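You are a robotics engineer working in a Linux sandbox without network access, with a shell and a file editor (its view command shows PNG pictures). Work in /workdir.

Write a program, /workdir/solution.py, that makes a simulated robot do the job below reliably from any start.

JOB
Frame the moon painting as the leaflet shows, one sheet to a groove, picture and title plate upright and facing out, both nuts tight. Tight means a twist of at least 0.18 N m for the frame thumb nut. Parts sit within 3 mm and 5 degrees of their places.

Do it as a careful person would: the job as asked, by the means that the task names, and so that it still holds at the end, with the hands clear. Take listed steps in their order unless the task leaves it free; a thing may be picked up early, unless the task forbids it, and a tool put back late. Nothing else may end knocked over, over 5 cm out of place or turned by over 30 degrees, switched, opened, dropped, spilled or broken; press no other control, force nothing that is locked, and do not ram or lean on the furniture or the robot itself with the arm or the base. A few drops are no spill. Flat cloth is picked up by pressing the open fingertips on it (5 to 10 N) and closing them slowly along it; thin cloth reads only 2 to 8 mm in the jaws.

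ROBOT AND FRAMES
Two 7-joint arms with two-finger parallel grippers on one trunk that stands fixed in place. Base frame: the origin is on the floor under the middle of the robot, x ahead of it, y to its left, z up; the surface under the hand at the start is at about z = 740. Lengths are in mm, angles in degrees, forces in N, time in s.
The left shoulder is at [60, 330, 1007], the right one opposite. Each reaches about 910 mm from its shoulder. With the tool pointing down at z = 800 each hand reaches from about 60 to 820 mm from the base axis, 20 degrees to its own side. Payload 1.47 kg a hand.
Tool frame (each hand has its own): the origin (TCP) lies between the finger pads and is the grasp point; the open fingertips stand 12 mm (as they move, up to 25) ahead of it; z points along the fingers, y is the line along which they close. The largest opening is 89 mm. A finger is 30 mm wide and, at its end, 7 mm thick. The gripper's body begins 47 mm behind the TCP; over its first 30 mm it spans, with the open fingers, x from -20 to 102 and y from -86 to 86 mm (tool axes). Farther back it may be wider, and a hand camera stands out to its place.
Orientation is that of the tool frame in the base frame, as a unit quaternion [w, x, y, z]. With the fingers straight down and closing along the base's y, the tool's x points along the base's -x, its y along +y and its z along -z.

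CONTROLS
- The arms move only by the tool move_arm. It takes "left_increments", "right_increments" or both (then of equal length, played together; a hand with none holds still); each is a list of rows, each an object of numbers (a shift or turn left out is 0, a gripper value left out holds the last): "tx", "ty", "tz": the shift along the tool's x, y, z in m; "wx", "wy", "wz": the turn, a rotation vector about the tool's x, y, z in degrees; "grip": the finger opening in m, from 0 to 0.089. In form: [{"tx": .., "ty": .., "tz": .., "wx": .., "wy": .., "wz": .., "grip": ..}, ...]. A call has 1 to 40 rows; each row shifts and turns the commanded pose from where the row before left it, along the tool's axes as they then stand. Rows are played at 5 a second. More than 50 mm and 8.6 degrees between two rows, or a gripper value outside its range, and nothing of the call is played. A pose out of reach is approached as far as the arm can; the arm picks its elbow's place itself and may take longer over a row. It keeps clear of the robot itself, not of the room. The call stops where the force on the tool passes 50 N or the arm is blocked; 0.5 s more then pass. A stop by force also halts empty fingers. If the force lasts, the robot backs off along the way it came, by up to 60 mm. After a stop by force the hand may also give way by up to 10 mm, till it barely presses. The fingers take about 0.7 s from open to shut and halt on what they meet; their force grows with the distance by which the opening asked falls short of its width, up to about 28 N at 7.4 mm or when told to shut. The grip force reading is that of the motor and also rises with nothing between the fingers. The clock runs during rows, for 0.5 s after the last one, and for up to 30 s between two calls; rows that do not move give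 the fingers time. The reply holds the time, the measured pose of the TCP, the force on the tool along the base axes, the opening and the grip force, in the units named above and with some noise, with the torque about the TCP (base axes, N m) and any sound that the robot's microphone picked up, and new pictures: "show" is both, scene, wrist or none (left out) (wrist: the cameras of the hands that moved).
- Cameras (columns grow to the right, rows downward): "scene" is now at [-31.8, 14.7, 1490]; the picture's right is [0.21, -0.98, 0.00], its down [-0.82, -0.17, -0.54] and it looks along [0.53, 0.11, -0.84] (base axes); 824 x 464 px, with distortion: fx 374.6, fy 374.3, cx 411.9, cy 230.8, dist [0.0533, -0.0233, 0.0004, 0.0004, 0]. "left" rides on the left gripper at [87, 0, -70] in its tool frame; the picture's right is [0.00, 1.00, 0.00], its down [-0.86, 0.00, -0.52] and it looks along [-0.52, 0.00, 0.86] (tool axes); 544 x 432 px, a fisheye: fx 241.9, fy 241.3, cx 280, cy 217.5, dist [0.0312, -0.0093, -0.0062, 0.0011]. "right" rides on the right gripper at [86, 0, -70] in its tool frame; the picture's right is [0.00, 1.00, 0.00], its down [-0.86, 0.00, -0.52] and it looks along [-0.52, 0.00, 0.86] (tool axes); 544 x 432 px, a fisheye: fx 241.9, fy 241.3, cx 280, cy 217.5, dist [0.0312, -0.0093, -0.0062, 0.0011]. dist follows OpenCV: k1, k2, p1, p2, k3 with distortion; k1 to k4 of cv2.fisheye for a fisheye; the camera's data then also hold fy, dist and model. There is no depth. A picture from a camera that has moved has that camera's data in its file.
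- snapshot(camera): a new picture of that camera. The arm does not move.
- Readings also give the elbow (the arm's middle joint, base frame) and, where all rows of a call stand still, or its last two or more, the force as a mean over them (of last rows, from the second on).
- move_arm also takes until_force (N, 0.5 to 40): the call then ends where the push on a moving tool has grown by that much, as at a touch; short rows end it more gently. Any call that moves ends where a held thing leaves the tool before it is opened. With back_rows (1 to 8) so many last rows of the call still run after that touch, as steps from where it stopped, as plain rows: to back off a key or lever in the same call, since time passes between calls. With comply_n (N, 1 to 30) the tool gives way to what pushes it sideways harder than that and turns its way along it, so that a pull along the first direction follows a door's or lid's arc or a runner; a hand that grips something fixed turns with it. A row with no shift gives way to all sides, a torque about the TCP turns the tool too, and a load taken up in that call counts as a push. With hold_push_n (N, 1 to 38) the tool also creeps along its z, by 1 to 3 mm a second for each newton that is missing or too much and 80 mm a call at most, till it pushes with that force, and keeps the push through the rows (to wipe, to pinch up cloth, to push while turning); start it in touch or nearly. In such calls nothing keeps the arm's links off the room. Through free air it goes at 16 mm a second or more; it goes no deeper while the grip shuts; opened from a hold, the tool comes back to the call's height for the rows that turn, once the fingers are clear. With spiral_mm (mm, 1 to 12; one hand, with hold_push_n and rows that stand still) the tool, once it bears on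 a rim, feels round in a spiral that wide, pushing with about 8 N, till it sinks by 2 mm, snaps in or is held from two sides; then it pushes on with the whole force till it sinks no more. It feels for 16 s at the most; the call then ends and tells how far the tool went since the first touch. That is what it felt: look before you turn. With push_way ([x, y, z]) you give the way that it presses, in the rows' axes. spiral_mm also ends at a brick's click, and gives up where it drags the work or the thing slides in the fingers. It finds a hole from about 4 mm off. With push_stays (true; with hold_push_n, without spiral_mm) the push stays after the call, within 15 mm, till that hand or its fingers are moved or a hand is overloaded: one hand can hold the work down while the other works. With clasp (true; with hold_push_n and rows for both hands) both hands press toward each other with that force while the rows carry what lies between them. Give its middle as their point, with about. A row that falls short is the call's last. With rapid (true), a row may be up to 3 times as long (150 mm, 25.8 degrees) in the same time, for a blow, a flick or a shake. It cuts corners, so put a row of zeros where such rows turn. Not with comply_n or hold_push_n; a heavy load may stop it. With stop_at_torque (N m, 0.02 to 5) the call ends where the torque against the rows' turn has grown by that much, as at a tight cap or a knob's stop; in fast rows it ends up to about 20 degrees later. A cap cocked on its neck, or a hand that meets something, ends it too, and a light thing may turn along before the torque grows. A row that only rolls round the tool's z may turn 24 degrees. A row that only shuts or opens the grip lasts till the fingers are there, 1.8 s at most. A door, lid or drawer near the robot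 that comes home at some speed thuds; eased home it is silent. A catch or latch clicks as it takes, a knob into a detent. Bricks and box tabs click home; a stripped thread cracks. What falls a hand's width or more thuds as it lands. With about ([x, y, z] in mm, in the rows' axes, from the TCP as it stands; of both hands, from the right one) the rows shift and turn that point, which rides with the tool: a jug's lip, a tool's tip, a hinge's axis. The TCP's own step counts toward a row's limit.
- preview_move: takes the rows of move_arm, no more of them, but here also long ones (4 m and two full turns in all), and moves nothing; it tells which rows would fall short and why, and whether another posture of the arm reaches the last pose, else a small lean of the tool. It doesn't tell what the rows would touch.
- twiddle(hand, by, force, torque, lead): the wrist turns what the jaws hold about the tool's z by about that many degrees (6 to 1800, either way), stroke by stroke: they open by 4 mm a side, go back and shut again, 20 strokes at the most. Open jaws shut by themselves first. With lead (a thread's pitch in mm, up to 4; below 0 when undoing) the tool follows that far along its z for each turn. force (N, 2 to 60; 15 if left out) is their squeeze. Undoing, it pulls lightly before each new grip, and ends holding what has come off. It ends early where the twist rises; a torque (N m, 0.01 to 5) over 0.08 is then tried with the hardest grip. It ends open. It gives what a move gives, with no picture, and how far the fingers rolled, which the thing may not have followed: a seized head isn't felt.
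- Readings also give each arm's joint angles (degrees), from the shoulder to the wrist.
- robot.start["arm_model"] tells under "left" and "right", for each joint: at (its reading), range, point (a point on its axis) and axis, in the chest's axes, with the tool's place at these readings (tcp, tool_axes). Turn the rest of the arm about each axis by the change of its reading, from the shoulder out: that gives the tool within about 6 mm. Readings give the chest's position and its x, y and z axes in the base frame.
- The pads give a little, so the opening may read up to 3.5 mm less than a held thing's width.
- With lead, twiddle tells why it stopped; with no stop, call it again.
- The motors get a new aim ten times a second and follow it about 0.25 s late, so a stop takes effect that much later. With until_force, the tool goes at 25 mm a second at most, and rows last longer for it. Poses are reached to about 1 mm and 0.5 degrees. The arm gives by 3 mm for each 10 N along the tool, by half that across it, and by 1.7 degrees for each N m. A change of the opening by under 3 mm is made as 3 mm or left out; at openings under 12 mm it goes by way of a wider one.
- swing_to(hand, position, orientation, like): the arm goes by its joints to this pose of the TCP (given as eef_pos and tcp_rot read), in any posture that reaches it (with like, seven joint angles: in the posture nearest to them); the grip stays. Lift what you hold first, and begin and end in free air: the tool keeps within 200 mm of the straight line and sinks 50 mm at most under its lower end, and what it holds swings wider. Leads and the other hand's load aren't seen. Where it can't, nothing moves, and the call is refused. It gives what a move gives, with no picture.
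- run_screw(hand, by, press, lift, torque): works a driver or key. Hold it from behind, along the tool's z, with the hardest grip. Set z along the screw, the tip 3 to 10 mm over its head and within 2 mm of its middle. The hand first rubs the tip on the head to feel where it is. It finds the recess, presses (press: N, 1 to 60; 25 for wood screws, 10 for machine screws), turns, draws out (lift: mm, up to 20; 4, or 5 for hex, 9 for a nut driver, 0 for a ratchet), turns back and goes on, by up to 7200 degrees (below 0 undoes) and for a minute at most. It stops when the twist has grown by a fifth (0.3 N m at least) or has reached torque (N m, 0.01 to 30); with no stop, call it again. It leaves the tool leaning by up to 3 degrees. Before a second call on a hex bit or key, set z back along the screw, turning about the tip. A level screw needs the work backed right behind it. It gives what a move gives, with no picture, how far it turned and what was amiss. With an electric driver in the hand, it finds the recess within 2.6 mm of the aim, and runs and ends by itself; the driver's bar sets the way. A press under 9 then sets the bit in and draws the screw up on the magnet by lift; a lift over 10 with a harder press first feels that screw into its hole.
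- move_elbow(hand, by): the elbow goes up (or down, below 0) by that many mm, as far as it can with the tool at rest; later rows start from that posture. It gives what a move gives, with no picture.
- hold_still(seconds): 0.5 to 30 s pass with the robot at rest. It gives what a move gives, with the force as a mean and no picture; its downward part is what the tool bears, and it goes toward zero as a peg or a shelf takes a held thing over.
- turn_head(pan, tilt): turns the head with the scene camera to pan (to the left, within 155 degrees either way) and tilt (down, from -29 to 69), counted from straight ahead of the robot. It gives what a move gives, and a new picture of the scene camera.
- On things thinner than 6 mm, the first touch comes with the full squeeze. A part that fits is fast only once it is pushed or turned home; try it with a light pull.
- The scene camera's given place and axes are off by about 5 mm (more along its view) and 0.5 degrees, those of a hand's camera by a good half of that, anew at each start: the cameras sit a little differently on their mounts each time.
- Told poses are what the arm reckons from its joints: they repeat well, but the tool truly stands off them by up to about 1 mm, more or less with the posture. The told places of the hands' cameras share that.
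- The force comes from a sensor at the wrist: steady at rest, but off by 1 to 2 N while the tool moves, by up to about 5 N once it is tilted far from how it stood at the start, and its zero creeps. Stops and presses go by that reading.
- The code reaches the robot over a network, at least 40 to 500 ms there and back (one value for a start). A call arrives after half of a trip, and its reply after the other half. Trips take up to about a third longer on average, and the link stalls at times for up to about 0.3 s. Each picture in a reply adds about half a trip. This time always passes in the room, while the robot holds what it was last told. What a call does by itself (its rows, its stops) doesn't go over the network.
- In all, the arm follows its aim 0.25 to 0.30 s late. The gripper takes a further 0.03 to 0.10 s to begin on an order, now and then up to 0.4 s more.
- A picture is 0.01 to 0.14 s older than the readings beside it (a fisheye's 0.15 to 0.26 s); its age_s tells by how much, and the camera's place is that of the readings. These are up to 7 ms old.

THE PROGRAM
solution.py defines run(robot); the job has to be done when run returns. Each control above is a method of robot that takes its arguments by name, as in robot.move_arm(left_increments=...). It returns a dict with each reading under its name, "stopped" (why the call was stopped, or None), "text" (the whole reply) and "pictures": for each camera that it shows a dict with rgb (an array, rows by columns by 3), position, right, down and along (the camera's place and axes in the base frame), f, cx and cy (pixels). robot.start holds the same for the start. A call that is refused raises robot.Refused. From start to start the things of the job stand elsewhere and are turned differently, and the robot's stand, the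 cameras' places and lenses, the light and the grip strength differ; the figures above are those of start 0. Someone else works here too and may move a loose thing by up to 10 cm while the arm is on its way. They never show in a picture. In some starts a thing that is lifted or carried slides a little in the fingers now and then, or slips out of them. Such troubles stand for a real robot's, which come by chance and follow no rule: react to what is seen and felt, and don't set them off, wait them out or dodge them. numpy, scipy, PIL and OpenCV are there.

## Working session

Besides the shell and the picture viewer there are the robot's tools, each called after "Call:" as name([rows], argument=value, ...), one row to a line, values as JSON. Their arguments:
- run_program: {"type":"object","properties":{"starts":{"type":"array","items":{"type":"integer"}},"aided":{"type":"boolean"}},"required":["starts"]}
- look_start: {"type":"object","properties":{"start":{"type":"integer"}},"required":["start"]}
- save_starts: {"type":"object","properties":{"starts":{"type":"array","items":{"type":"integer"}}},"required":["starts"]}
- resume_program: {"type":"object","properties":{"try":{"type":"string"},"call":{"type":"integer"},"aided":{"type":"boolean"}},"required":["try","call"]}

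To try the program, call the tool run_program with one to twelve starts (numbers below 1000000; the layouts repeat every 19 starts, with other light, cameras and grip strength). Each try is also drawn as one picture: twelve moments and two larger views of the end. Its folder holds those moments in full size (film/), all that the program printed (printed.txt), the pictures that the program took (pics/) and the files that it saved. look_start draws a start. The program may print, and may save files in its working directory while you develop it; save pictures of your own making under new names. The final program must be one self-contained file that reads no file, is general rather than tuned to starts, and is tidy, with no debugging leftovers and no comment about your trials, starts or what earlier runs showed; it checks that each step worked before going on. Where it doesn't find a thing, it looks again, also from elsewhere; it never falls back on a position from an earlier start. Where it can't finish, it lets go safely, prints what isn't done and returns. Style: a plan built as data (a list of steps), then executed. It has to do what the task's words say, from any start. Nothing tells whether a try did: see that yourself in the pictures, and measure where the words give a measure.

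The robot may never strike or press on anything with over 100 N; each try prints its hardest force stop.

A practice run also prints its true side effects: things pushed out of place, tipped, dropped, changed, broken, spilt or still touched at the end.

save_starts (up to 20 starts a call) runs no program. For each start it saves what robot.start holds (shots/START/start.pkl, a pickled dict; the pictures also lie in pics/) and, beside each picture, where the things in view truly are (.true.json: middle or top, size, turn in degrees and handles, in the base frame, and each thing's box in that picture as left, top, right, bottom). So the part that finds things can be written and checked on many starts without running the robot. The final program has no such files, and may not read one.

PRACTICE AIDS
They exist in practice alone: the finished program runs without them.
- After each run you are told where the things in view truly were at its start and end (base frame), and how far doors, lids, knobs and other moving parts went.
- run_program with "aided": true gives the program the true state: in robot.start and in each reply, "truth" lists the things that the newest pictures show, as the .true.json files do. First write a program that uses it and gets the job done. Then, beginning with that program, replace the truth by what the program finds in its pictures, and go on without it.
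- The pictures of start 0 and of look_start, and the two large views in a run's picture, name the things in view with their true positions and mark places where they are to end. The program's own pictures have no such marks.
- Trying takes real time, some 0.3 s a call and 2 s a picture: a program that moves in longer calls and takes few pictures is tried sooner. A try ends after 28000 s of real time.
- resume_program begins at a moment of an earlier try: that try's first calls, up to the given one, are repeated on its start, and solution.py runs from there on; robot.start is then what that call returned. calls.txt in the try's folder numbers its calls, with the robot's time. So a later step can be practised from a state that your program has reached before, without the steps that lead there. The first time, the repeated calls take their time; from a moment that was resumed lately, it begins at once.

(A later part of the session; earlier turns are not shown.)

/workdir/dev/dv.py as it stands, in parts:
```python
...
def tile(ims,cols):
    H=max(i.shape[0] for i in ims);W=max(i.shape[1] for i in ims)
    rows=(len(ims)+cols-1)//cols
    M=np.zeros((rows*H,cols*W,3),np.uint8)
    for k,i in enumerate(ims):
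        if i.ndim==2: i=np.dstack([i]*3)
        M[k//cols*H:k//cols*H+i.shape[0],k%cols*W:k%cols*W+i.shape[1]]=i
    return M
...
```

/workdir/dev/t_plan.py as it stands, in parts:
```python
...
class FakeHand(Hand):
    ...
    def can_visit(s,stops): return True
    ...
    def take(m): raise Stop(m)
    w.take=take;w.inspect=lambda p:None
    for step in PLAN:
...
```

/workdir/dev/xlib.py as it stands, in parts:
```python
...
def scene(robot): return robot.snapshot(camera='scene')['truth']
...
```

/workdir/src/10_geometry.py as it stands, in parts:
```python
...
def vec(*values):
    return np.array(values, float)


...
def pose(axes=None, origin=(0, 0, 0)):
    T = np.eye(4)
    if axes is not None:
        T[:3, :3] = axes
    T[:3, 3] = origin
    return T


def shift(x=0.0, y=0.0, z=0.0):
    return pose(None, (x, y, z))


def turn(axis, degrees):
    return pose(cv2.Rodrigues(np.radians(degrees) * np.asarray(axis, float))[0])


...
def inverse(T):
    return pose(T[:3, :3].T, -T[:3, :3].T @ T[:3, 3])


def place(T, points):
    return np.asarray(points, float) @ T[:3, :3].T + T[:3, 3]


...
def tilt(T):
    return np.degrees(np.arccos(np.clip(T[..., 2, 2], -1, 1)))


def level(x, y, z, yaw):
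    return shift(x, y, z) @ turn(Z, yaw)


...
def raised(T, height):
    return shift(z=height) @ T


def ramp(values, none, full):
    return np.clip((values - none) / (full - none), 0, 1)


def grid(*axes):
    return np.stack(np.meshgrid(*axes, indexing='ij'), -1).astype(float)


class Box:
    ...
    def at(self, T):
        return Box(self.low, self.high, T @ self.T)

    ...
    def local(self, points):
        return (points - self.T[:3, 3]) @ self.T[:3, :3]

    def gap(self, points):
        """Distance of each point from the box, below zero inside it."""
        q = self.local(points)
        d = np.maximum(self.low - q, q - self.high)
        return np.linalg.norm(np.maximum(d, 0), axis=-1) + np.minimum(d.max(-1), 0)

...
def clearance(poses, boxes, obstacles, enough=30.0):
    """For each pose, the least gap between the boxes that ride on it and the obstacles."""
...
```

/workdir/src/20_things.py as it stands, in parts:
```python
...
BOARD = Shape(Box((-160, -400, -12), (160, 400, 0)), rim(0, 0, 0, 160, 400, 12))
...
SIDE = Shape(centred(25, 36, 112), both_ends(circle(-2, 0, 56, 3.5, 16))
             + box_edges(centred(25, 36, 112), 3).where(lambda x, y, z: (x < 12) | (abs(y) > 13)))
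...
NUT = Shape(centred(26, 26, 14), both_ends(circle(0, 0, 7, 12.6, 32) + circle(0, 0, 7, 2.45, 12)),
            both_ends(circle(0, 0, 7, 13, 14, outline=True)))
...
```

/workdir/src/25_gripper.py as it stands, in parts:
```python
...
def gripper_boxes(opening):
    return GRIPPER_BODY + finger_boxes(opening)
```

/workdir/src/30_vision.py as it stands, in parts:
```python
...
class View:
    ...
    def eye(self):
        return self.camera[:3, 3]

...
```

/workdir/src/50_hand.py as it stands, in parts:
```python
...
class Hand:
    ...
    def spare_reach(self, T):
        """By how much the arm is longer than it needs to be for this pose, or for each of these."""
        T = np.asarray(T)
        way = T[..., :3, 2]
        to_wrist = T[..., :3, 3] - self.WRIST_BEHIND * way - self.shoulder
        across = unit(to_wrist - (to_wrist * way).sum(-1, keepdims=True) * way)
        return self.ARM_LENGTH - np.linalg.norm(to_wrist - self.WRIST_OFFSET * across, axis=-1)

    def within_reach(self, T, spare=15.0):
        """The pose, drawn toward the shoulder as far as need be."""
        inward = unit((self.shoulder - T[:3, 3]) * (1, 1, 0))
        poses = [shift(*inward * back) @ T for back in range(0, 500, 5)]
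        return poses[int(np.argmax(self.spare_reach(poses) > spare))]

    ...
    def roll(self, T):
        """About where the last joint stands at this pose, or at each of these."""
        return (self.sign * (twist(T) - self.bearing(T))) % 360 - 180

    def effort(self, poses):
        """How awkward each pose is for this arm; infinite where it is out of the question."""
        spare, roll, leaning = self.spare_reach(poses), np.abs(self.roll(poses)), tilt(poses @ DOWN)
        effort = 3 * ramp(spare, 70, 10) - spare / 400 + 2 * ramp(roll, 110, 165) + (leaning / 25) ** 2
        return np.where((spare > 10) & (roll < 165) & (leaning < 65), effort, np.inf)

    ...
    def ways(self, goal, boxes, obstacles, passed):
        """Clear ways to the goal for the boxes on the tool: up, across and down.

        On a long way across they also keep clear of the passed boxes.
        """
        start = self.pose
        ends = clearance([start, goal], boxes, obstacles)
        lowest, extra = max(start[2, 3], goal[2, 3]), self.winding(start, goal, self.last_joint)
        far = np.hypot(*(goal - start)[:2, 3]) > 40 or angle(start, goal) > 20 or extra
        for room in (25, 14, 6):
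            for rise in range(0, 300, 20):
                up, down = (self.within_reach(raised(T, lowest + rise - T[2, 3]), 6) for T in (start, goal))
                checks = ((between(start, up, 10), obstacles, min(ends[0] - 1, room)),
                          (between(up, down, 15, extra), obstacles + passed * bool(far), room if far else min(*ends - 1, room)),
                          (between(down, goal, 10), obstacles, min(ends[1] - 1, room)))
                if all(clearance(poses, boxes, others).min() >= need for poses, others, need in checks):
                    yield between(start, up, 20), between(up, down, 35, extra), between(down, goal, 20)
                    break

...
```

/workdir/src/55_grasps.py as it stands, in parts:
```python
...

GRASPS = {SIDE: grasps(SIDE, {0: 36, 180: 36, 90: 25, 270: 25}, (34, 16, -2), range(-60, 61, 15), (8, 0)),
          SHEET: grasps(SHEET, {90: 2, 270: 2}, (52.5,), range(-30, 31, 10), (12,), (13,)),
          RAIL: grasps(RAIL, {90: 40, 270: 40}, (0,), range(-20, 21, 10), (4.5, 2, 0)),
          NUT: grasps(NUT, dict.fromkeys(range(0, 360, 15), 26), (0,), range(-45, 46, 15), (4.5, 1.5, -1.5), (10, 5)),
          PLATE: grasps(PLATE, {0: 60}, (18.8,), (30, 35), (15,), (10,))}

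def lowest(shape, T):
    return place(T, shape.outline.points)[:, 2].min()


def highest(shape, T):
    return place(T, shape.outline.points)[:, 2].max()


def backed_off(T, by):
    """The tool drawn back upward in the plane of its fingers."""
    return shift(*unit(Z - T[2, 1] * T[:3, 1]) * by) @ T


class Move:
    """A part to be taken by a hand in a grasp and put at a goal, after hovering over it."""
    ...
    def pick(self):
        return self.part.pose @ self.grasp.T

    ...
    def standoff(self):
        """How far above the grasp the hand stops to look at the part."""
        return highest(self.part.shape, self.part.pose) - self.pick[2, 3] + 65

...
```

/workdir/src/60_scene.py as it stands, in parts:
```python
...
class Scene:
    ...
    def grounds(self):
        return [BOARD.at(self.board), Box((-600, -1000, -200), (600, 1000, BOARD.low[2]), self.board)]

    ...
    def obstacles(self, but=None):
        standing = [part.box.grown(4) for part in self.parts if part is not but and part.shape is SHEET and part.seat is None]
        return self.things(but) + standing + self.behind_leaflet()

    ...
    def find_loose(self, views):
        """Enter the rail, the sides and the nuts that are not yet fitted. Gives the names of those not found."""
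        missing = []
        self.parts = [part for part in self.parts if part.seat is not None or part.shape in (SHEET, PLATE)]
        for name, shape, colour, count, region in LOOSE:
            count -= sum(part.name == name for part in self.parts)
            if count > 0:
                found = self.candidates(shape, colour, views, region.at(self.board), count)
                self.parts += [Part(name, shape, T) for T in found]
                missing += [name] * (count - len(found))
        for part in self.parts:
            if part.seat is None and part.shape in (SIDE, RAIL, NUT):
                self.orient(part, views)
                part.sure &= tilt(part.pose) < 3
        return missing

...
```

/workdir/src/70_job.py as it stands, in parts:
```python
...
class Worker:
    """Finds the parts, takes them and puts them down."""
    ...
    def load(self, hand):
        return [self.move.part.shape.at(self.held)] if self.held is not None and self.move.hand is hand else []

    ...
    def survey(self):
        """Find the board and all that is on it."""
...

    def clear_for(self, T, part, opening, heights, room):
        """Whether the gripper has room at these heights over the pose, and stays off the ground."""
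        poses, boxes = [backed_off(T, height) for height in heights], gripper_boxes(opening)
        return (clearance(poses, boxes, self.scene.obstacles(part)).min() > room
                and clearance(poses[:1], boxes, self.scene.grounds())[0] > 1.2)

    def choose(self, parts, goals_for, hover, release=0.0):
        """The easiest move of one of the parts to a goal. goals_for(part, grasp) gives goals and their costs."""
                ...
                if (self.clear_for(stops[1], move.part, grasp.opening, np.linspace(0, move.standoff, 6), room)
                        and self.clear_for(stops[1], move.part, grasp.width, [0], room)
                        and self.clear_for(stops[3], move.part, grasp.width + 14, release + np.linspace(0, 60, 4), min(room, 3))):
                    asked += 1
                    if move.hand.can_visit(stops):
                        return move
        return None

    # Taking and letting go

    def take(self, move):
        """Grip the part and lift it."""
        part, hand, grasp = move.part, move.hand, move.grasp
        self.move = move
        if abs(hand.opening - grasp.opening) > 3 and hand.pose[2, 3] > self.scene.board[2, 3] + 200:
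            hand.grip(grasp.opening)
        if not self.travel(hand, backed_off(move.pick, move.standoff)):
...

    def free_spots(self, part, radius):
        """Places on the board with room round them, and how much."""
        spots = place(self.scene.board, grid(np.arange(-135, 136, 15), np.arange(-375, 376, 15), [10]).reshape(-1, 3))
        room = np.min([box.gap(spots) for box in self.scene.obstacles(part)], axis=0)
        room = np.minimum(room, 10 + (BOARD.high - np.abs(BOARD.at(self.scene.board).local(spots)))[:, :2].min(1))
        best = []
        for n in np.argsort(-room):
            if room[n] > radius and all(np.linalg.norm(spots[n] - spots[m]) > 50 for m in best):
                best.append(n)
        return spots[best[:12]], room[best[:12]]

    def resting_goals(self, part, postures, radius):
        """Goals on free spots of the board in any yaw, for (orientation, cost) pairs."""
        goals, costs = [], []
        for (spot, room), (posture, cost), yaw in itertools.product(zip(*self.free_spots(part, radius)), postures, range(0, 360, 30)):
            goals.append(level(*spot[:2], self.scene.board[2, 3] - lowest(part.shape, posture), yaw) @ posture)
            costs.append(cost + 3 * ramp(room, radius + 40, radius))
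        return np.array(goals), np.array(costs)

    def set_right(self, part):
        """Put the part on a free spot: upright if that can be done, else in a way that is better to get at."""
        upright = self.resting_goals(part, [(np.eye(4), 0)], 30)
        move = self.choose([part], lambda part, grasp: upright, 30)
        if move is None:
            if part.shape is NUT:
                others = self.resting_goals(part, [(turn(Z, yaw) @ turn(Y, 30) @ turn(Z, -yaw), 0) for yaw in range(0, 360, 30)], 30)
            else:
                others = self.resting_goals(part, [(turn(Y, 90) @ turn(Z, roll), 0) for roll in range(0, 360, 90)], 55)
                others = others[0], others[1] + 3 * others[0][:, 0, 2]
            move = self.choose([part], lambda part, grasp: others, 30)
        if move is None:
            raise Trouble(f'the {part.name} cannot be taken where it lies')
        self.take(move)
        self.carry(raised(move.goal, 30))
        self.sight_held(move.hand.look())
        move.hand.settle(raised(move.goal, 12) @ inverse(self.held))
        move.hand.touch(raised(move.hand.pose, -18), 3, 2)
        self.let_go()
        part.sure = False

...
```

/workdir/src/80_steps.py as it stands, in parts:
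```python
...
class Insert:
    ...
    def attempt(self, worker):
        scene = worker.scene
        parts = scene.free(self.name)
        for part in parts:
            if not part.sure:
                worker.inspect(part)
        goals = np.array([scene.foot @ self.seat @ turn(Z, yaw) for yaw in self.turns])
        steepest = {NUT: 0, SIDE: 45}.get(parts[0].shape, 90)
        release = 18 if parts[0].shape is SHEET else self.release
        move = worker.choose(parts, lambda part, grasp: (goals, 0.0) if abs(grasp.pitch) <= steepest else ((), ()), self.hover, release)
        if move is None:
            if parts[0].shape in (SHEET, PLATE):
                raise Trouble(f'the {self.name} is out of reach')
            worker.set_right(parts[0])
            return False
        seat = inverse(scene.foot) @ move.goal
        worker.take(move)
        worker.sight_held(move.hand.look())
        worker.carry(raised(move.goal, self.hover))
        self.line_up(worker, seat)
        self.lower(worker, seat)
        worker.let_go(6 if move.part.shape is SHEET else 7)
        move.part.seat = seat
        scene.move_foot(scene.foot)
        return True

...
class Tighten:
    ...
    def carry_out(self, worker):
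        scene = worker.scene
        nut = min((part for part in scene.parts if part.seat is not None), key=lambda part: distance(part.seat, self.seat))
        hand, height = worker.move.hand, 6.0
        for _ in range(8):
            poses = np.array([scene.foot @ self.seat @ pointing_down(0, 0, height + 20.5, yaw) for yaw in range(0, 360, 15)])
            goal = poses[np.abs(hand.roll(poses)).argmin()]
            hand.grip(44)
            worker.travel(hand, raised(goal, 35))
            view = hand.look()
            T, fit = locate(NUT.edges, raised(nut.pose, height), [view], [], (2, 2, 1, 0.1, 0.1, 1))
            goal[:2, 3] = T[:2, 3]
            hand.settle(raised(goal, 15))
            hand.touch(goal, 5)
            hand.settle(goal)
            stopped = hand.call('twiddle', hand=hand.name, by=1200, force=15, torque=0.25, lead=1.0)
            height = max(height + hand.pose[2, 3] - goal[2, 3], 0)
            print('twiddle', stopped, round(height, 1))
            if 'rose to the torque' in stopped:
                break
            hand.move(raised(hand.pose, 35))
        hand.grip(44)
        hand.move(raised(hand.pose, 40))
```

```bash
cd /workdir && cat >> dev/dv.py <<'E'
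def why(w,part,T,opening,heights):
    poses=[backed_off(T,h) for h in heights];boxes=gripper_boxes(opening);obs=w.scene.obstacles(part)+w.scene.grounds()
    g=np.array([[clearance(poses,[b],[o]).min() for o in obs] for b in boxes]);i,j=np.unravel_index(g.argmin(),g.shape)
    return 'gap %.1f box %d vs %s at %s'%(g.min(),i,(2*obs[j].half).round(),(inverse(w.scene.board)@obs[j].middle)[:3,3].round())
E
python3 - <<'E'
s=open('/workdir/dev/t_plan.py').read()
s=s.replace("    w.take=take;","""    def choose(parts,gf,hover,release=0,w=w):
        m=Worker.choose(w,parts,gf,hover,release)
        if m is None and os.environ.get('WHY'):
            opts=[]
            for p in parts:
              for h in w.hands:
                for g in GRASPS[p.shape]:
                    goals,c=gf(p,g)
                    if not len(goals): continue
                    e0=max(h.effort(p.pose@g.T),h.effort(raised(p.pose@g.T,highest(p.shape,p.pose)+65-(p.pose@g.T)[2,3])))
                    e1=np.maximum(h.effort(goals@g.T),h.effort(raised(goals@g.T,hover)))+c
                    opts.append((min(e0,50)+min(e1.min(),50)+g.cost,e0,e1.min(),Move(p,h,g,goals[e1.argmin()],hover)))
            opts.sort(key=lambda o:o[0])
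            print('     no move for',parts[0].name,(inverse(B)@parts[0].pose)[:3,3].round(),'tilt',tilt(parts[0].pose).round())
            for c,e0,e1,k in opts[:int(os.environ['WHY'])]:
                st=np.array(k.stops)
                print('       %s p%d w%d c%.1f e %.1f %.1f spare %s roll %s'%(k.hand.name,k.grasp.pitch,k.grasp.width,k.grasp.cost,e0,e1,k.hand.spare_reach(st).round()[[0,2]],k.hand.roll(st).round()[[0,2]]),'|',why(w,k.part,st[1],k.grasp.opening,np.linspace(0,k.standoff,6)),'|',why(w,k.part,st[3],k.grasp.width+14,[release]))
        return m
    w.choose=choose
    w.take=take;""")
open('/workdir/dev/t_plan.py','w').write(s)
E
cd dev;  export OMP_NUM_THREADS=1 WHY=2; (python3 t_plan.py 20 21 23 >/tmp/a 2>&1 & python3 t_plan.py 26 27 35 > /tmp/b 2>&1; wait); cat /tmp/a /tmp/b | cut -c1-230
```

```text
20 1 missing [] unsure [] 6s
     no move for pane [  62. -289.   57.] tilt 3.0
       right p-20 w2 c0.0 e 0.3 0.7 spare [150.  66.] roll [-73. -48.] | gap 30.0 box 0 vs [ 26. 104.  12.] at [ 60. 290.   6.] | gap 0.9 box 5 vs [  2. 148. 105.] at [41. -0. 74.]
       right p-10 w2 c0.0 e -0.2 1.8 spare [138.  35.] roll [-73. -48.] | gap 30.0 box 0 vs [ 26. 104.  12.] at [ 60. 290.   6.] | gap 2.9 box 5 vs [  2. 148. 105.] at [41. -0. 74.]
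    pane the pane is out of reach
     no move for plate [-114. -189.   15.] tilt 6.0
       right p30 w60 c0.0 e 1.3 2.0 spare [352. 153.] roll [-143. -136.] | gap 12.0 box 9 vs [24. 54. 11.] at [-115. -190.    6.] | gap 6.8 box 5 vs [ 90. 220.  22.] at [30. -0. 11.]
       left p30 w60 c0.0 e 1.2 2.4 spare [242. 305.] roll [-133. -157.] | gap 12.0 box 9 vs [24. 54. 11.] at [-115. -190.    6.] | gap 6.8 box 5 vs [ 90. 220.  22.] at [30. -0. 11.]
    title plate the plate is out of reach
21 2 missing [] unsure ['side'] 8s
   left side      left  pitch   0 w 36 op 60 cost 0.7 tilt  0-> 0 spare 131 roll   11-> 111 
     no move for side [ 221. -153.   37.] tilt 46.0
       right p-45 w36 c1.4 e 0.3 6.2 spare [60. 25.] roll [ 28. 131.] | gap -33.9 box 2 vs [ 63. 420. 297.] at [350.  -2. 106.] | gap 6.3 box 3 vs [  6.   6. 137.] at [38. 84. 84.]
       right p-45 w36 c0.7 e 0.9 6.5 spare [49. 20.] roll [ 28. 131.] | gap -39.7 box 2 vs [ 63. 420. 297.] at [350.  -2. 106.] | gap 10.0 box 1 vs [  6.   6. 137.] at [38. 84. 84.]
   right set      right pitch  45 w 36 op 60 cost 1.4 tilt  1->45 spare  60 roll -152->-114 [-105.  165.   56.]
     no move for nut [ 13. 142.   7.] tilt 0.0
       left p0 w26 c0.0 e -0.8 -0.4 spare [315. 162.] roll [-108.   68.] | gap -15.7 box 3 vs [26. 26. 14.] at [ 38.  84. 149.] | gap 9.3 box 5 vs [ 40. 196.  14.] at [ 38.   0. 135.]
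       left p0 w26 c0.0 e -0.8 -0.4 spare [315. 162.] roll [-93.  83.] | gap -17.2 box 3 vs [26. 26. 14.] at [ 38.  84. 149.] | gap 9.3 box 5 vs [ 40. 196.  14.] at [ 38.   0. 135.]
   right set      left  pitch  15 w 26 op 46 cost 0.7 tilt 15->15 spare 326 roll  102-> 108 [-90. 150.   7.]
     no move for plate [-114. -189.   15.] tilt 5.0
       right p30 w60 c0.0 e 0.9 1.6 spare [447. 242.] roll [-138. -131.] | gap 12.1 box 9 vs [24. 54. 11.] at [-115. -190.    6.] | gap 6.8 box 5 vs [ 90. 220.  22.] at [30.  0. 11.]
       left p30 w60 c0.0 e 0.7 1.9 spare [261. 373.] roll [-121. -147.] | gap 12.1 box 9 vs [24. 54. 11.] at [-115. -190.    6.] | gap 6.8 box 5 vs [ 90. 220.  22.] at [30.  0. 11.]
    title plate the plate is out of reach
23 4 missing [] unsure [] 8s
   right side     left  pitch   0 w 25 op 49 cost 1.5 tilt  0-> 0 spare 109 roll  -42->  36 
   top rail       left  pitch   0 w 40 op 50 cost 1.0 tilt  0-> 0 spare 219 roll  -55-> -62 
     no move for nut [-173. -140.   -5.] tilt 0.0
       right p0 w26 c0.0 e -0.9 -0.4 spare [357. 146.] roll [-13. 101.] | gap -8.0 box 5 vs [320. 800.  12.] at [ 0.  0. -6.] | gap 9.3 box 5 vs [ 40. 196.  14.] at [ 38.   0. 135.]
       right p0 w26 c0.0 e -0.9 -0.4 spare [357. 146.] roll [-28.  86.] | gap -8.0 box 5 vs [320. 800.  12.] at [ 0.  0. -6.] | gap 9.3 box 5 vs [ 40. 196.  14.] at [ 38.   0. 135.]
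     no move for nut [-173. -140.   -5.] tilt 0.0
       left p0 w26 c0.0 e -0.8 -1.1 spare [309. 427.] roll [-95. -31.] | gap -8.0 box 9 vs [320. 800.  12.] at [ 0.  0. -6.] | gap 3.3 box 5 vs [320. 800.  12.] at [ 0.  0. -6.]
       left p0 w26 c0.0 e -0.8 -1.1 spare [309. 427.] roll [-80. -16.] | gap -8.0 box 9 vs [320. 800.  12.] at [ 0.  0. -6.] | gap 3.3 box 5 vs [320. 800.  12.] at [ 0.  0. -6.]
     no move for nut [-173. -140.   -5.] tilt 0.0
       left p15 w26 c0.0 e -0.5 -0.9 spare [329. 494.] roll [-109.   14.] | gap -5.8 box 9 vs [320. 800.  12.] at [ 0.  0. -6.] | gap 5.0 box 5 vs [320. 800.  12.] at [ 0.  0. -6.]
       left p-15 w26 c0.0 e -0.6 -0.7 spare [378. 458.] roll [ -5. -91.] | gap -11.8 box 9 vs [320. 800.  12.] at [ 0.  0. -6.] | gap 1.8 box 5 vs [320. 800.  12.] at [ 0.  0. -6.]
    right nut the nut cannot be taken where it lies
     no move for plate [-116. -190.   15.] tilt 2.0
       right p30 w60 c0.0 e 1.4 1.6 spare [441. 218.] roll [-135. -130.] | gap 12.8 box 9 vs [24. 54. 11.] at [-115. -190.    6.] | gap 6.8 box 5 vs [ 90. 220.  22.] at [30.  0. 11.]
       left p30 w60 c0.0 e 1.3 1.9 spare [296. 391.] roll [-122. -149.] | gap 12.8 box 9 vs [24. 54. 11.] at [-115. -190.    6.] | gap 6.8 box 5 vs [ 90. 220.  22.] at [30.  0. 11.]
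    title plate the plate is out of reach
26 7 missing [] unsure ['side'] 7s
     no move for side [ 205. -115.   36.] tilt 53.0
       left p0 w36 c0.0 e inf -0.4 spare [-246.  152.] roll [ 77. -68.] | gap -109.8 box 0 vs [ 63. 420. 297.] at [349. -19. 106.] | gap 16.8 box 0 vs [  6.   6. 137.] at [ 38. -84.  84.]
       left p0 w36 c0.0 e inf -0.3 spare [-246.  152.] roll [-103.  112.] | gap -109.8 box 0 vs [ 63. 420. 297.] at [349. -19. 106.] | gap 16.8 box 0 vs [  6.   6. 137.] at [ 38. -84.  84.]
     no move for side [ 205. -115.   36.] tilt 53.0
       left p-60 w25 c1.5 e 1.6 5.7 spare [ 56. 459.] roll [-3. -7.] | gap -25.5 box 2 vs [ 63. 420. 297.] at [349. -19. 106.] | gap -5.4 box 12 vs [ 10. 156. 113.] at [-44. 290.  56.]
       left p-60 w25 c2.2 e 1.2 5.8 spare [ 69. 448.] roll [-3. 24.] | gap -18.1 box 2 vs [ 63. 420. 297.] at [349. -19. 106.] | gap -1.7 box 8 vs [ 25.  36. 112.] at [38. 81. 72.]
     no move for side [ 205. -115.   36.] tilt 53.0
       left p-60 w25 c1.5 e 1.6 1.9 spare [ 56. 394.] roll [ -3. 139.] | gap -25.5 box 2 vs [ 63. 420. 297.] at [349. -19. 106.] | gap -46.3 box 0 vs [ 10. 156. 113.] at [-44. 290.  56.]
       left p-60 w25 c2.2 e 1.2 2.0 spare [ 69. 383.] roll [ -3. 141.] | gap -18.1 box 2 vs [ 63. 420. 297.] at [349. -19. 106.] | gap -31.7 box 0 vs [ 10. 156. 113.] at [-44. 290.  56.]
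    right side the side cannot be taken where it lies
     no move for plate [-116. -191.   15.] tilt 2.0
       right p30 w60 c0.0 e 1.6 1.8 spare [321.  97.] roll [-129. -126.] | gap 12.1 box 5 vs [24. 54. 11.] at [-115. -190.    6.] | gap 6.8 box 5 vs [ 90. 220.  22.] at [30. -0. 11.]
       right p35 w60 c0.0 e 2.1 2.3 spare [329. 105.] roll [-129. -126.] | gap 12.1 box 5 vs [24. 54. 11.] at [-115. -190.    6.] | gap 6.2 box 5 vs [ 90. 220.  22.] at [30. -0. 11.]
    title plate the plate is out of reach
27 8 missing [] unsure ['side'] 7s
     no move for side [215. -68.  10.] tilt 84.0
       left p0 w36 c0.0 e inf -0.5 spare [-204.  203.] roll [ 36. -55.] | gap -89.6 box 0 vs [ 63. 420. 297.] at [355.  11. 106.] | gap 16.8 box 0 vs [  6.   6. 137.] at [ 38. -84.  84.]
       right p0 w36 c0.0 e inf -0.3 spare [-256.  115.] roll [-158.  -41.] | gap -89.6 box 0 vs [ 63. 420. 297.] at [355.  11. 106.] | gap 16.8 box 0 vs [  6.   6. 137.] at [ 38. -84.  84.]
     no move for side [215. -68.  10.] tilt 84.0
       left p0 w36 c0.0 e inf -0.2 spare [-204.  458.] roll [ 36. -97.] | gap -89.6 box 0 vs [ 63. 420. 297.] at [355.  11. 106.] | gap 4.9 box 11 vs [ 10. 156. 113.] at [-44. 290.  57.]
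       left p0 w36 c0.0 e inf -0.2 spare [-204.  458.] roll [-144.   -7.] | gap -89.6 box 0 vs [ 63. 420. 297.] at [355.  11. 106.] | gap 30.0 box 0 vs [ 26. 104.  12.] at [ 60. 290.   6.]
     no move for side [215. -68.  10.] tilt 84.0
       left p60 w36 c0.0 e inf -0.3 spare [-142.  626.] roll [59. -8.] | gap -212.0 box 4 vs [1200. 2000.  188.] at [   0.    0. -106.] | gap -0.4 box 5 vs [320. 800.  12.] at [ 0.  0. -6.]
       left p60 w36 c0.0 e inf -0.3 spare [-30. 626.] roll [-152.   -8.] | gap -60.4 box 4 vs [ 63. 420. 297.] at [355.  11. 106.] | gap -0.4 box 9 vs [320. 800.  12.] at [ 0.  0. -6.]
    right side the side cannot be taken where it lies
     no move for plate [-115. -190.   15.] tilt 2.0
       right p30 w60 c0.0 e 1.1 1.4 spare [414. 197.] roll [-124. -123.] | gap 12.7 box 5 vs [24. 54. 11.] at [-115. -190.    6.] | gap 6.8 box 5 vs [ 90. 220.  22.] at [30. -0. 11.]
       left p30 w60 c0.0 e 1.1 1.8 spare [355. 462.] roll [-119. -152.] | gap 12.7 box 5 vs [24. 54. 11.] at [-115. -190.    6.] | gap 6.8 box 5 vs [ 90. 220.  22.] at [30. -0. 11.]
    title plate the plate is out of reach
35 16 missing [] unsure ['side', 'nut'] 9s
     no move for side [ 235. -183.    6.] tilt 90.0
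       left p0 w36 c0.0 e inf -0.3 spare [-399.  107.] roll [107. -57.] | gap -87.0 box 4 vs [1200. 2000.  188.] at [   0.    0. -106.] | gap 16.8 box 0 vs [  6.   6. 137.] at [ 38. -84.  84.]
       right p0 w36 c0.0 e inf -0.2 spare [-370.   78.] roll [121. -52.] | gap -87.0 box 4 vs [1200. 2000.  188.] at [   0.    0. -106.] | gap 16.8 box 0 vs [  6.   6. 137.] at [ 38. -84.  84.]
     no move for side [ 235. -183.    6.] tilt 90.0
       left p0 w36 c0.0 e inf 0.3 spare [-399.  330.] roll [ 107. -102.] | gap -87.0 box 4 vs [1200. 2000.  188.] at [   0.    0. -106.] | gap 22.2 box 12 vs [ 25.  36. 112.] at [38. 81. 72.]
       left p0 w36 c0.0 e inf 0.3 spare [-399.  330.] roll [-73.  48.] | gap -87.0 box 4 vs [1200. 2000.  188.] at [   0.    0. -106.] | gap 30.0 box 0 vs [ 26. 104.  12.] at [ 60. 290.   6.]
     no move for side [ 235. -183.    6.] tilt 90.0
       left p60 w36 c0.0 e inf 0.2 spare [-201.  500.] roll [166.  20.] | gap -86.9 box 4 vs [1200. 2000.  188.] at [   0.    0. -106.] | gap -0.4 box 5 vs [320. 800.  12.] at [ 0.  0. -6.]
       left p60 w36 c0.0 e inf 0.2 spare [-337.  500.] roll [-132.   20.] | gap -87.1 box 4 vs [1200. 2000.  188.] at [   0.    0. -106.] | gap -0.4 box 9 vs [320. 800.  12.] at [ 0.  0. -6.]
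    right side the side cannot be taken where it lies
   right nut      left  pitch   0 w 26 op 46 cost 1.4 tilt 23-> 0 spare 136 roll   13->-102 
     no move for plate [-116. -191.   15.] tilt 2.0
       right p30 w60 c0.0 e 1.7 1.8 spare [416. 191.] roll [-141. -134.] | gap 12.2 box 5 vs [24. 54. 11.] at [-115. -190.    6.] | gap 6.8 box 5 vs [ 90. 220.  22.] at [30. -0. 11.]
       left p30 w60 c0.0 e 1.6 2.1 spare [277. 350.] roll [-127. -152.] | gap 12.2 box 5 vs [24. 54. 11.] at [-115. -190.    6.] | gap 6.8 box 5 vs [ 90. 220.  22.] at [30. -0. 11.]
    title plate the plate is out of reach
```

```bash
cd /workdir && python3 - <<'E'
s=open('src/55_grasps.py').read()
s=s.replace("range(-60, 61, 15), (8, 0))","range(-120, 121, 15), (8, 0))")
open('src/55_grasps.py','w').write(s)
s=open('src/70_job.py').read()
a=s.index('    def clear_for');b=s.index('    # Taking and letting go')
s=s[:a]+'''    def room(self, T, part, opening, heights):
        """The gripper's least gap to other things at these heights over the pose; none if it meets the ground."""
        poses, boxes = [backed_off(T, height) for height in heights], gripper_boxes(opening)
        if clearance(poses[:1], boxes, self.scene.grounds())[0] < 1.2:
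            return 0.0
        return clearance(poses, boxes, self.scene.obstacles(part)).min()

    def picks(self, part):
        """The ways in which the part can be gripped where it is: hand, grasp and cost."""
        poses = part.pose @ np.array([grasp.T for grasp in GRASPS[part.shape]])
        standoffs = highest(part.shape, part.pose) + STANDOFF - poses[:, 2, 3]
        above = np.array([backed_off(T, by) for T, by in zip(poses, standoffs)])
        efforts = np.array([np.maximum(hand.effort(poses), hand.effort(above)) for hand in self.hands])
        for grasp, T, standoff, by_hand in zip(GRASPS[part.shape], poses, standoffs, efforts.T):
            if by_hand.min() < np.inf and (room := self.room(T, part, grasp.opening, np.linspace(0, standoff, 6))) > 3:
                cost = grasp.cost + 3 * abs(T[2, 1]) + 4 * ramp(room, 12, 3)
                yield from ((hand, grasp, cost + effort) for hand, effort in zip(self.hands, by_hand) if effort < np.inf)

    def choose(self, parts, goals, hover, release=0.0, steepest=180, goal_costs=0.0):
        """The easiest move of one of the parts to one of the goals. None if there is none."""
        options = []
        for part in parts:
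            for hand, grasp, cost in self.picks(part):
                if abs(grasp.pitch) <= steepest:
                    ends = goals @ grasp.T
                    costs = cost + goal_costs + np.maximum(hand.effort(ends), hand.effort(raised(ends, hover)))
                    options += [(costs[n], Move(part, hand, grasp, goals[n], hover)) for n in np.argsort(costs)[:12] if costs[n] < np.inf]
        options.sort(key=lambda option: option[0])
        clear = (move for _, move in options
                 if self.room(move.goal @ move.grasp.T, move.part, move.grasp.width + 14, release + vec(0, 20, 40, 60)) > 4)
        return next((move for move in itertools.islice(clear, 40) if move.hand.can_visit(move.stops)), None)

'''+s[b:]
s=s.replace('''        upright = self.resting_goals(part, [(np.eye(4), 0)], 30)
        move = self.choose([part], lambda part, grasp: upright, 30)
        if move is None:
            if part.shape is NUT:
                others = self.resting_goals(part, [(turn(Z, yaw) @ turn(Y, 30) @ turn(Z, -yaw), 0) for yaw in range(0, 360, 30)], 30)
            else:
                others = self.resting_goals(part, [(turn(Y, 90) @ turn(Z, roll), 0) for roll in range(0, 360, 90)], 55)
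                others = others[0], others[1] + 3 * others[0][:, 0, 2]
            move = self.choose([part], lambda part, grasp: others, 30)
''','''        goals, costs = self.resting_goals(part, [np.eye(4)], 30)
        move = self.choose([part], goals, 30, steepest=50, goal_costs=costs)
        if move is None and part.shape is NUT:
            goals, costs = self.resting_goals(part, [turn(Y, 30) @ turn(Z, yaw) for yaw in range(0, 360, 15)], 30)
            move = self.choose([part], goals, 30, goal_costs=costs)
        if move is None and part.shape is SIDE:
            goals, costs = self.resting_goals(part, [turn(Y, 90) @ turn(Z, yaw) for yaw in range(0, 360, 90)], 62)
            move = self.choose([part], goals, 30, goal_costs=costs + 3 * goals[:, 0, 2])
''')
s=s.replace('''for (orientation, cost) pairs.''','''in each of the postures, and their costs.''').replace("(spot, room), (posture, cost), yaw","(spot, room), posture, yaw").replace("costs.append(cost + 3 *","costs.append(3 *")
open('src/70_job.py','w').write(s)
s=open('src/55_grasps.py').read()
s=s.replace("self.pick[2, 3] + 65","self.pick[2, 3] + STANDOFF").replace("def lowest(","STANDOFF = 65.0                     # the TCP's height over a part when the hand stops to look at it\n\n\ndef lowest(")
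open('src/55_grasps.py','w').write(s)
s=open('src/80_steps.py').read()
s=s.replace("{NUT: 0, SIDE: 45}","{NUT: 30, SIDE: 45}").replace("release = 18 if","release = 24 if")
s=s.replace("move = worker.choose(parts, lambda part, grasp: (goals, 0.0) if abs(grasp.pitch) <= steepest else ((), ()), self.hover, release)","move = worker.choose(parts, goals, self.hover, release, steepest)")
open('src/80_steps.py','w').write(s)
s=open('src/60_scene.py').read()
s=s.replace("part.sure &= tilt(part.pose) < 3","part.sure &= tilt(part.pose) < 3 and BOARD.at(self.board).gap(part.pose[:3, 3] - part.shape.high[2] * Z - 5 * Z) < -2")
open('src/60_scene.py','w').write(s)
s=open('src/50_hand.py').read()
s=s.replace('''        for room in (25, 14, 6):
            for rise in range(0, 300, 20):
                up, down = (self.within_reach(raised(T, lowest + rise - T[2, 3]), 6) for T in (start, goal))
''','''        for room, slant in itertools.product((25, 14, 6), (0, 0.7)):
            for rise in range(0, 300, 20):
                up, down = (self.within_reach(shift(*(lowest + rise - T[2, 3]) * (Z - slant * T[:3, 2] * (1, 1, 0))) @ T, 6)
                            for T in (start, goal))
''')
open('src/50_hand.py','w').write(s)
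s=open('dev/t_plan.py').read()
a=s.index("    def choose(");b=s.index("    w.take=take;")
s=s[:a]+'''    def choose(parts,*a,w=w,**k):
        m=Worker.choose(w,parts,*a,**k)
        if m is None and os.environ.get('WHY'):
            P=sorted(w.picks(parts[0]),key=lambda o:o[2])
            print('     no move for',parts[0].name,(inverse(B)@parts[0].pose)[:3,3].round(),'axis',parts[0].pose[:3,2],len(P),sorted({(h.name[0],g.pitch,g.width) for h,g,c in P})[:14])
        return m
    w.choose=choose
'''+s[b:]
open('dev/t_plan.py','w').write(s)
E
cd dev;  export OMP_NUM_THREADS=1 WHY=2; (python3 t_plan.py 19 20 21 23 24 25 >/tmp/a 2>&1 & python3 t_plan.py 26 27 30 33 34 35 > /tmp/b 2>&1; wait); cat /tmp/a /tmp/b | cut -c1-250
```

```text
19 0 missing [] unsure ['side', 'side'] 7s
   left side      left  pitch  45 w 25 op 49 cost 2.2 tilt  4->45 spare  73 roll -153->  23 
     no move for side [ 204. -178.   37.] axis [0.71 0.01 0.71] 128 [('l', -90, 36), ('l', -75, 36), ('l', -60, 36), ('l', 45, 36), ('l', 60, 36), ('l', 75, 36), ('l', 90, 36), ('r', -90, 36), ('r', -75, 36), ('r', -60, 36), ('r', 45, 36), ('r', 60, 
   right set      right pitch  45 w 36 op 60 cost 1.4 tilt  0->45 spare 115 roll -157->-111 [   0. -165.   56.]
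   right side     left  pitch   0 w 25 op 49 cost 1.5 tilt  0-> 0 spare 159 roll  -70->  42 
20 1 missing [] unsure [] 6s
   painting       left  pitch -10 w  2 op 28 cost 0.0 tilt 10->10 spare  70 roll  -42-> -69 
   pane           right pitch -20 w  2 op 28 cost 0.0 tilt 20->20 spare  66 roll  -73-> -48 
21 2 missing [] unsure ['side'] 8s
   left side      left  pitch   0 w 36 op 60 cost 0.7 tilt  0-> 0 spare 131 roll   11-> 111 
     no move for side [ 221. -153.   37.] axis [ 0.72 -0.06  0.7 ] 135 [('l', -90, 36), ('l', -75, 36), ('l', -60, 36), ('l', 60, 36), ('l', 75, 36), ('l', 90, 36), ('r', -90, 36), ('r', -75, 36), ('r', -60, 36), ('r', 45, 36), ('r', 60, 36), ('r', 7
   right set      right pitch  45 w 36 op 60 cost 1.4 tilt  1->45 spare  60 roll -152->-114 [-105.  165.   56.]
   right nut      left  pitch  15 w 26 op 46 cost 0.7 tilt 15->15 spare 169 roll  102->  97 
23 4 missing [] unsure ['nut'] 8s
   right side     left  pitch   0 w 25 op 49 cost 1.5 tilt  0-> 0 spare 109 roll  -42->  36 
   painting       right pitch -10 w  2 op 28 cost 0.0 tilt 10->10 spare 100 roll  -65-> -43 
   top rail       left  pitch   0 w 40 op 50 cost 1.0 tilt  0-> 0 spare 219 roll  -55-> -62 
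   right nut      right pitch -30 w 26 op 46 cost 1.4 tilt 30->30 spare 288 roll   49->  -4 
24 5 missing [] unsure ['nut'] 8s
   right nut      left  pitch  30 w 26 op 46 cost 0.7 tilt 46->30 spare 215 roll   54->-110 
25 6 missing [] unsure ['nut'] 8s
   right side     left  pitch   0 w 25 op 49 cost 1.5 tilt  0-> 0 spare 113 roll  -59->  29 
   pane           left  pitch -10 w  2 op 28 cost 0.0 tilt 10->10 spare  55 roll  -47-> -70 
     no move for nut [169. -55.  -1.] axis [0.78 0.04 0.63] 2 [('l', 45, 26)]
     no move for nut [169. -55.  -1.] axis [0.78 0.04 0.63] 2 [('l', 45, 26)]
   right set      left  pitch  45 w 26 op 46 cost 1.4 tilt  6->15 spare  62 roll -159->-106 [-90.  90.  13.]
26 7 missing [] unsure ['side'] 7s
     no move for side [ 205. -115.   36.] axis [0.8  0.01 0.6 ] 11 [('l', -75, 25)]
     no move for side [ 205. -115.   36.] axis [0.8  0.01 0.6 ] 11 [('l', -75, 25)]
Traceback (most recent call last):
  File "/workdir/dev/t_plan.py", line 31, in <module>
    try: step.attempt(w)
         ~~~~~~~~~~~~^^^
  File "src", line 1382, in attempt
  File "src", line 1332, in set_right
IndexError: too many indices for array: array is 1-dimensional, but 3 were indexed
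```

```bash
cd /workdir && python3 - <<'E'
s=open('src/70_job.py').read()
a=s.index('    def free_spots');b=s.index('    def set_right')
s=s[:a]+'''    def resting_goals(self, part, postures):
        """Goals on free spots of the board in each of the postures and any yaw, and their costs."""
        scene, goals, rooms = self.scene, [], []
        spots = place(scene.board, grid(np.arange(-140, 141, 20), np.arange(-380, 381, 20), [0]).reshape(-1, 3))
        for posture, yaw in itertools.product(postures, range(0, 360, 30)):
            poses = np.tile(level(0, 0, -lowest(part.shape, posture), yaw) @ posture, (len(spots), 1, 1))
            corners = place(poses[0], part.shape.outline.points) + spots[:, None]
            poses[:, :3, 3] += spots
            room = clearance(poses, [part.shape], scene.obstacles(part), 70.0)
            room *= (np.abs(BOARD.at(scene.board).local(corners))[..., :2] < BOARD.high[:2] - 6).all((1, 2))
            for _ in range(6):
                if room.max() > 15:
                    goals.append(poses[room.argmax()])
                    rooms.append(room.max())
                    room[np.linalg.norm(spots - spots[room.argmax()], axis=1) < 70] = 0
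        return np.reshape(goals, (-1, 4, 4)), 3 * ramp(np.array(rooms), 70, 15)

'''+s[b:]
s=s.replace("[np.eye(4)], 30)","[np.eye(4)])").replace("range(0, 360, 15)], 30)","range(0, 360, 15)])").replace("range(0, 360, 90)], 62)","range(0, 360, 90)])")
open('src/70_job.py','w').write(s)
E
python3 - <<'E'
import pickle,glob,numpy as np
d=[]
for f in glob.glob('/workdir/runs/022*/survey.pkl'):
    for l in pickle.load(open(f,'rb'))['log']:
        if l[1]!='rest': d.append((l[0][0],l[1],l[2][6],l[2][2],l[2][4]))
d.sort(key=lambda a:a[1])
print([(a[0],a[1],int(a[2]-a[1]),int(a[3])) for a in d[::4]])
E
cd dev;  export OMP_NUM_THREADS=1 WHY=2; (python3 t_plan.py 26 27 25 >/tmp/a 2>&1 & python3 t_plan.py 30 33 34 35 > /tmp/b 2>&1; wait); cat /tmp/a /tmp/b | cut -c1-250
```

```text
[('l', -141, -1, -6), ('l', -131, -3, -20), ('l', -125, -3, -20), ('l', -122, -3, -17), ('l', -117, 6, -10), ('r', -110, -8, 150), ('r', -107, 0, 2), ('r', -103, 7, 28), ('r', -87, -3, 9), ('r', -81, 2, -29), ('l', -72, 15, 0), ('l', -49, 11, -10), ('l', -45, 9, -8), ('r', -31, -4, -24), ('l', -30, -6, -31), ('l', -25, 5, -27), ('l', -17, -1, -21), ('l', -15, -1, -3), ('r', 5, -13, 130), ('r', 7, -4, -27), ('r', 16, -8, -29), ('l', 24, 14, -2), ('l', 31, 17, -5), ('r', 50, 19, -16), ('r', 54, 13, 2), ('l', 80, 0, -1), ('l', 98, -25, -104), ('l', 103, 2, -9), ('r', 123, 0, 21), ('r', 128, 0, -1)]
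src:711: RuntimeWarning: divide by zero encountered in divide
src:711: RuntimeWarning: invalid value encountered in divide
src:711: RuntimeWarning: invalid value encountered in multiply
26 7 missing [] unsure ['side'] 7s
     no move for side [ 205. -115.   36.] axis [0.8  0.01 0.6 ] 11 [('l', -75, 25)]
     no move for side [ 205. -115.   36.] axis [0.8  0.01 0.6 ] 11 [('l', -75, 25)]
   right set      left  pitch -75 w 25 op 49 cost 2.9 tilt 38->15 spare 147 roll    4->  59 [-140.  280.   18.]
   right side     left  pitch  30 w 25 op 49 cost 1.5 tilt 60->30 spare  34 roll -127->  22 
   pane           left  pitch -10 w  2 op 28 cost 0.0 tilt 10->10 spare  90 roll  -51-> -77 
27 8 missing [] unsure ['side'] 7s
     no move for side [215. -68.  10.] axis [0.99 0.02 0.1 ] 102 [('l', -120, 36), ('l', -105, 36), ('l', -90, 36), ('l', 75, 36), ('l', 90, 36), ('l', 105, 36), ('r', -120, 36), ('r', -105, 36), ('r', -90, 36), ('r', 75, 36), ('r', 90, 36), ('r', 10
     no move for side [215. -68.  10.] axis [0.99 0.02 0.1 ] 102 [('l', -120, 36), ('l', -105, 36), ('l', -90, 36), ('l', 75, 36), ('l', 90, 36), ('l', 105, 36), ('r', -120, 36), ('r', -105, 36), ('r', -90, 36), ('r', 75, 36), ('r', 90, 36), ('r', 10
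   right set      left  pitch -90 w 36 op 60 cost 1.4 tilt 13-> 0 spare 126 roll   26->-134 [  -0. -160.   12.]
     no move for side [  -0. -160.   12.] axis [-1.  0.  0.] 32 [('l', -105, 36), ('l', -90, 36), ('l', 90, 36), ('l', 105, 36), ('r', -105, 36), ('r', -90, 36), ('r', 90, 36), ('r', 105, 36)]
     no move for side [  -0. -160.   12.] axis [-1.  0.  0.] 32 [('l', -105, 36), ('l', -90, 36), ('l', 90, 36), ('l', 105, 36), ('r', -105, 36), ('r', -90, 36), ('r', 90, 36), ('r', 105, 36)]
   right set      right pitch  90 w 36 op 46 cost 2.4 tilt  0-> 0 spare 255 roll   46->  46 [  -0. -160.   12.]
     no move for side [  -0. -160.   12.] axis [-1.  0.  0.] 32 [('l', -105, 36), ('l', -90, 36), ('l', 90, 36), ('l', 105, 36), ('r', -105, 36), ('r', -90, 36), ('r', 90, 36), ('r', 105, 36)]
     no move for side [  -0. -160.   12.] axis [-1.  0.  0.] 32 [('l', -105, 36), ('l', -90, 36), ('l', 90, 36), ('l', 105, 36), ('r', -105, 36), ('r', -90, 36), ('r', 90, 36), ('r', 105, 36)]
   right set      right pitch  90 w 36 op 46 cost 2.4 tilt  0-> 0 spare 255 roll   46->  46 [  -0. -160.   12.]
     no move for side [  -0. -160.   12.] axis [-1.  0.  0.] 32 [('l', -105, 36), ('l', -90, 36), ('l', 90, 36), ('l', 105, 36), ('r', -105, 36), ('r', -90, 36), ('r', 90, 36), ('r', 105, 36)]
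     no move for side [  -0. -160.   12.] axis [-1.  0.  0.] 32 [('l', -105, 36), ('l', -90, 36), ('l', 90, 36), ('l', 105, 36), ('r', -105, 36), ('r', -90, 36), ('r', 90, 36), ('r', 105, 36)]
   right set      right pitch  90 w 36 op 46 cost 2.4 tilt  0-> 0 spare 255 roll   46->  46 [  -0. -160.   12.]
25 6 missing [] unsure ['nut'] 7s
   right side     left  pitch   0 w 25 op 49 cost 1.5 tilt  0-> 0 spare 113 roll  -59->  29 
   pane           left  pitch -10 w  2 op 28 cost 0.0 tilt 10->10 spare  55 roll  -47-> -70 
     no move for nut [169. -55.  -1.] axis [0.78 0.04 0.63] 2 [('l', 45, 26)]
     no move for nut [169. -55.  -1.] axis [0.78 0.04 0.63] 2 [('l', 45, 26)]
   right set      left  pitch  45 w 26 op 46 cost 1.4 tilt  6->15 spare  62 roll -159-> 102 [-140.  100.   13.]
src:711: RuntimeWarning: divide by zero encountered in divide
src:711: RuntimeWarning: invalid value encountered in divide
30 11 missing [] unsure [] 9s
33 14 missing [] unsure [] 5s
   right side     left  pitch   0 w 36 op 60 cost 0.7 tilt  0-> 0 spare 168 roll   53-> -50 
34 15 missing [] unsure ['side'] 5s
   left nut       left  pitch  15 w 26 op 46 cost 0.7 tilt 15->15 spare 263 roll  101-> 110 
   right nut      right pitch -15 w 26 op 46 cost 0.7 tilt 15->15 spare 216 roll  -52->  -8 
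35 16 missing [] unsure ['side', 'nut'] 9s
     no move for side [ 235. -183.    6.] axis [ 0.99 -0.12  0.  ] 44 [('l', -120, 25), ('l', -105, 25), ('l', 105, 25), ('l', 120, 25), ('r', -120, 25), ('r', -105, 25), ('r', 105, 25), ('r', 120, 25)]
     no move for side [ 235. -183.    6.] axis [ 0.99 -0.12  0.  ] 44 [('l', -120, 25), ('l', -105, 25), ('l', 105, 25), ('l', 120, 25), ('r', -120, 25), ('r', -105, 25), ('r', 105, 25), ('r', 120, 25)]
   right set      right pitch -105 w 25 op 49 cost 3.6 tilt 15->15 spare  75 roll   29-> -69 [-140. -320.   18.]
     no move for side [-140. -320.   18.] axis [0. 1. 0.] 244 [('l', -120, 25), ('l', -105, 25), ('l', -90, 25), ('l', -75, 25), ('l', -60, 25), ('l', 45, 25), ('l', 60, 25), ('l', 75, 25), ('l', 90, 25), ('l', 105, 25), ('l', 120, 25), ('r', -120, 2
   right set      left  pitch  45 w 25 op 49 cost 1.5 tilt 45->45 spare 276 roll  -30->-100 [-140.  280.   56.]
   painting       left  pitch -10 w  2 op 28 cost 0.0 tilt 10->10 spare 101 roll  -37-> -65 
   pane           right pitch -10 w  2 op 28 cost 0.0 tilt 10->10 spare  74 roll  -73-> -46 
   right nut      left  pitch  15 w 26 op 46 cost 1.4 tilt  8->15 spare 157 roll   13-> 108 
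```

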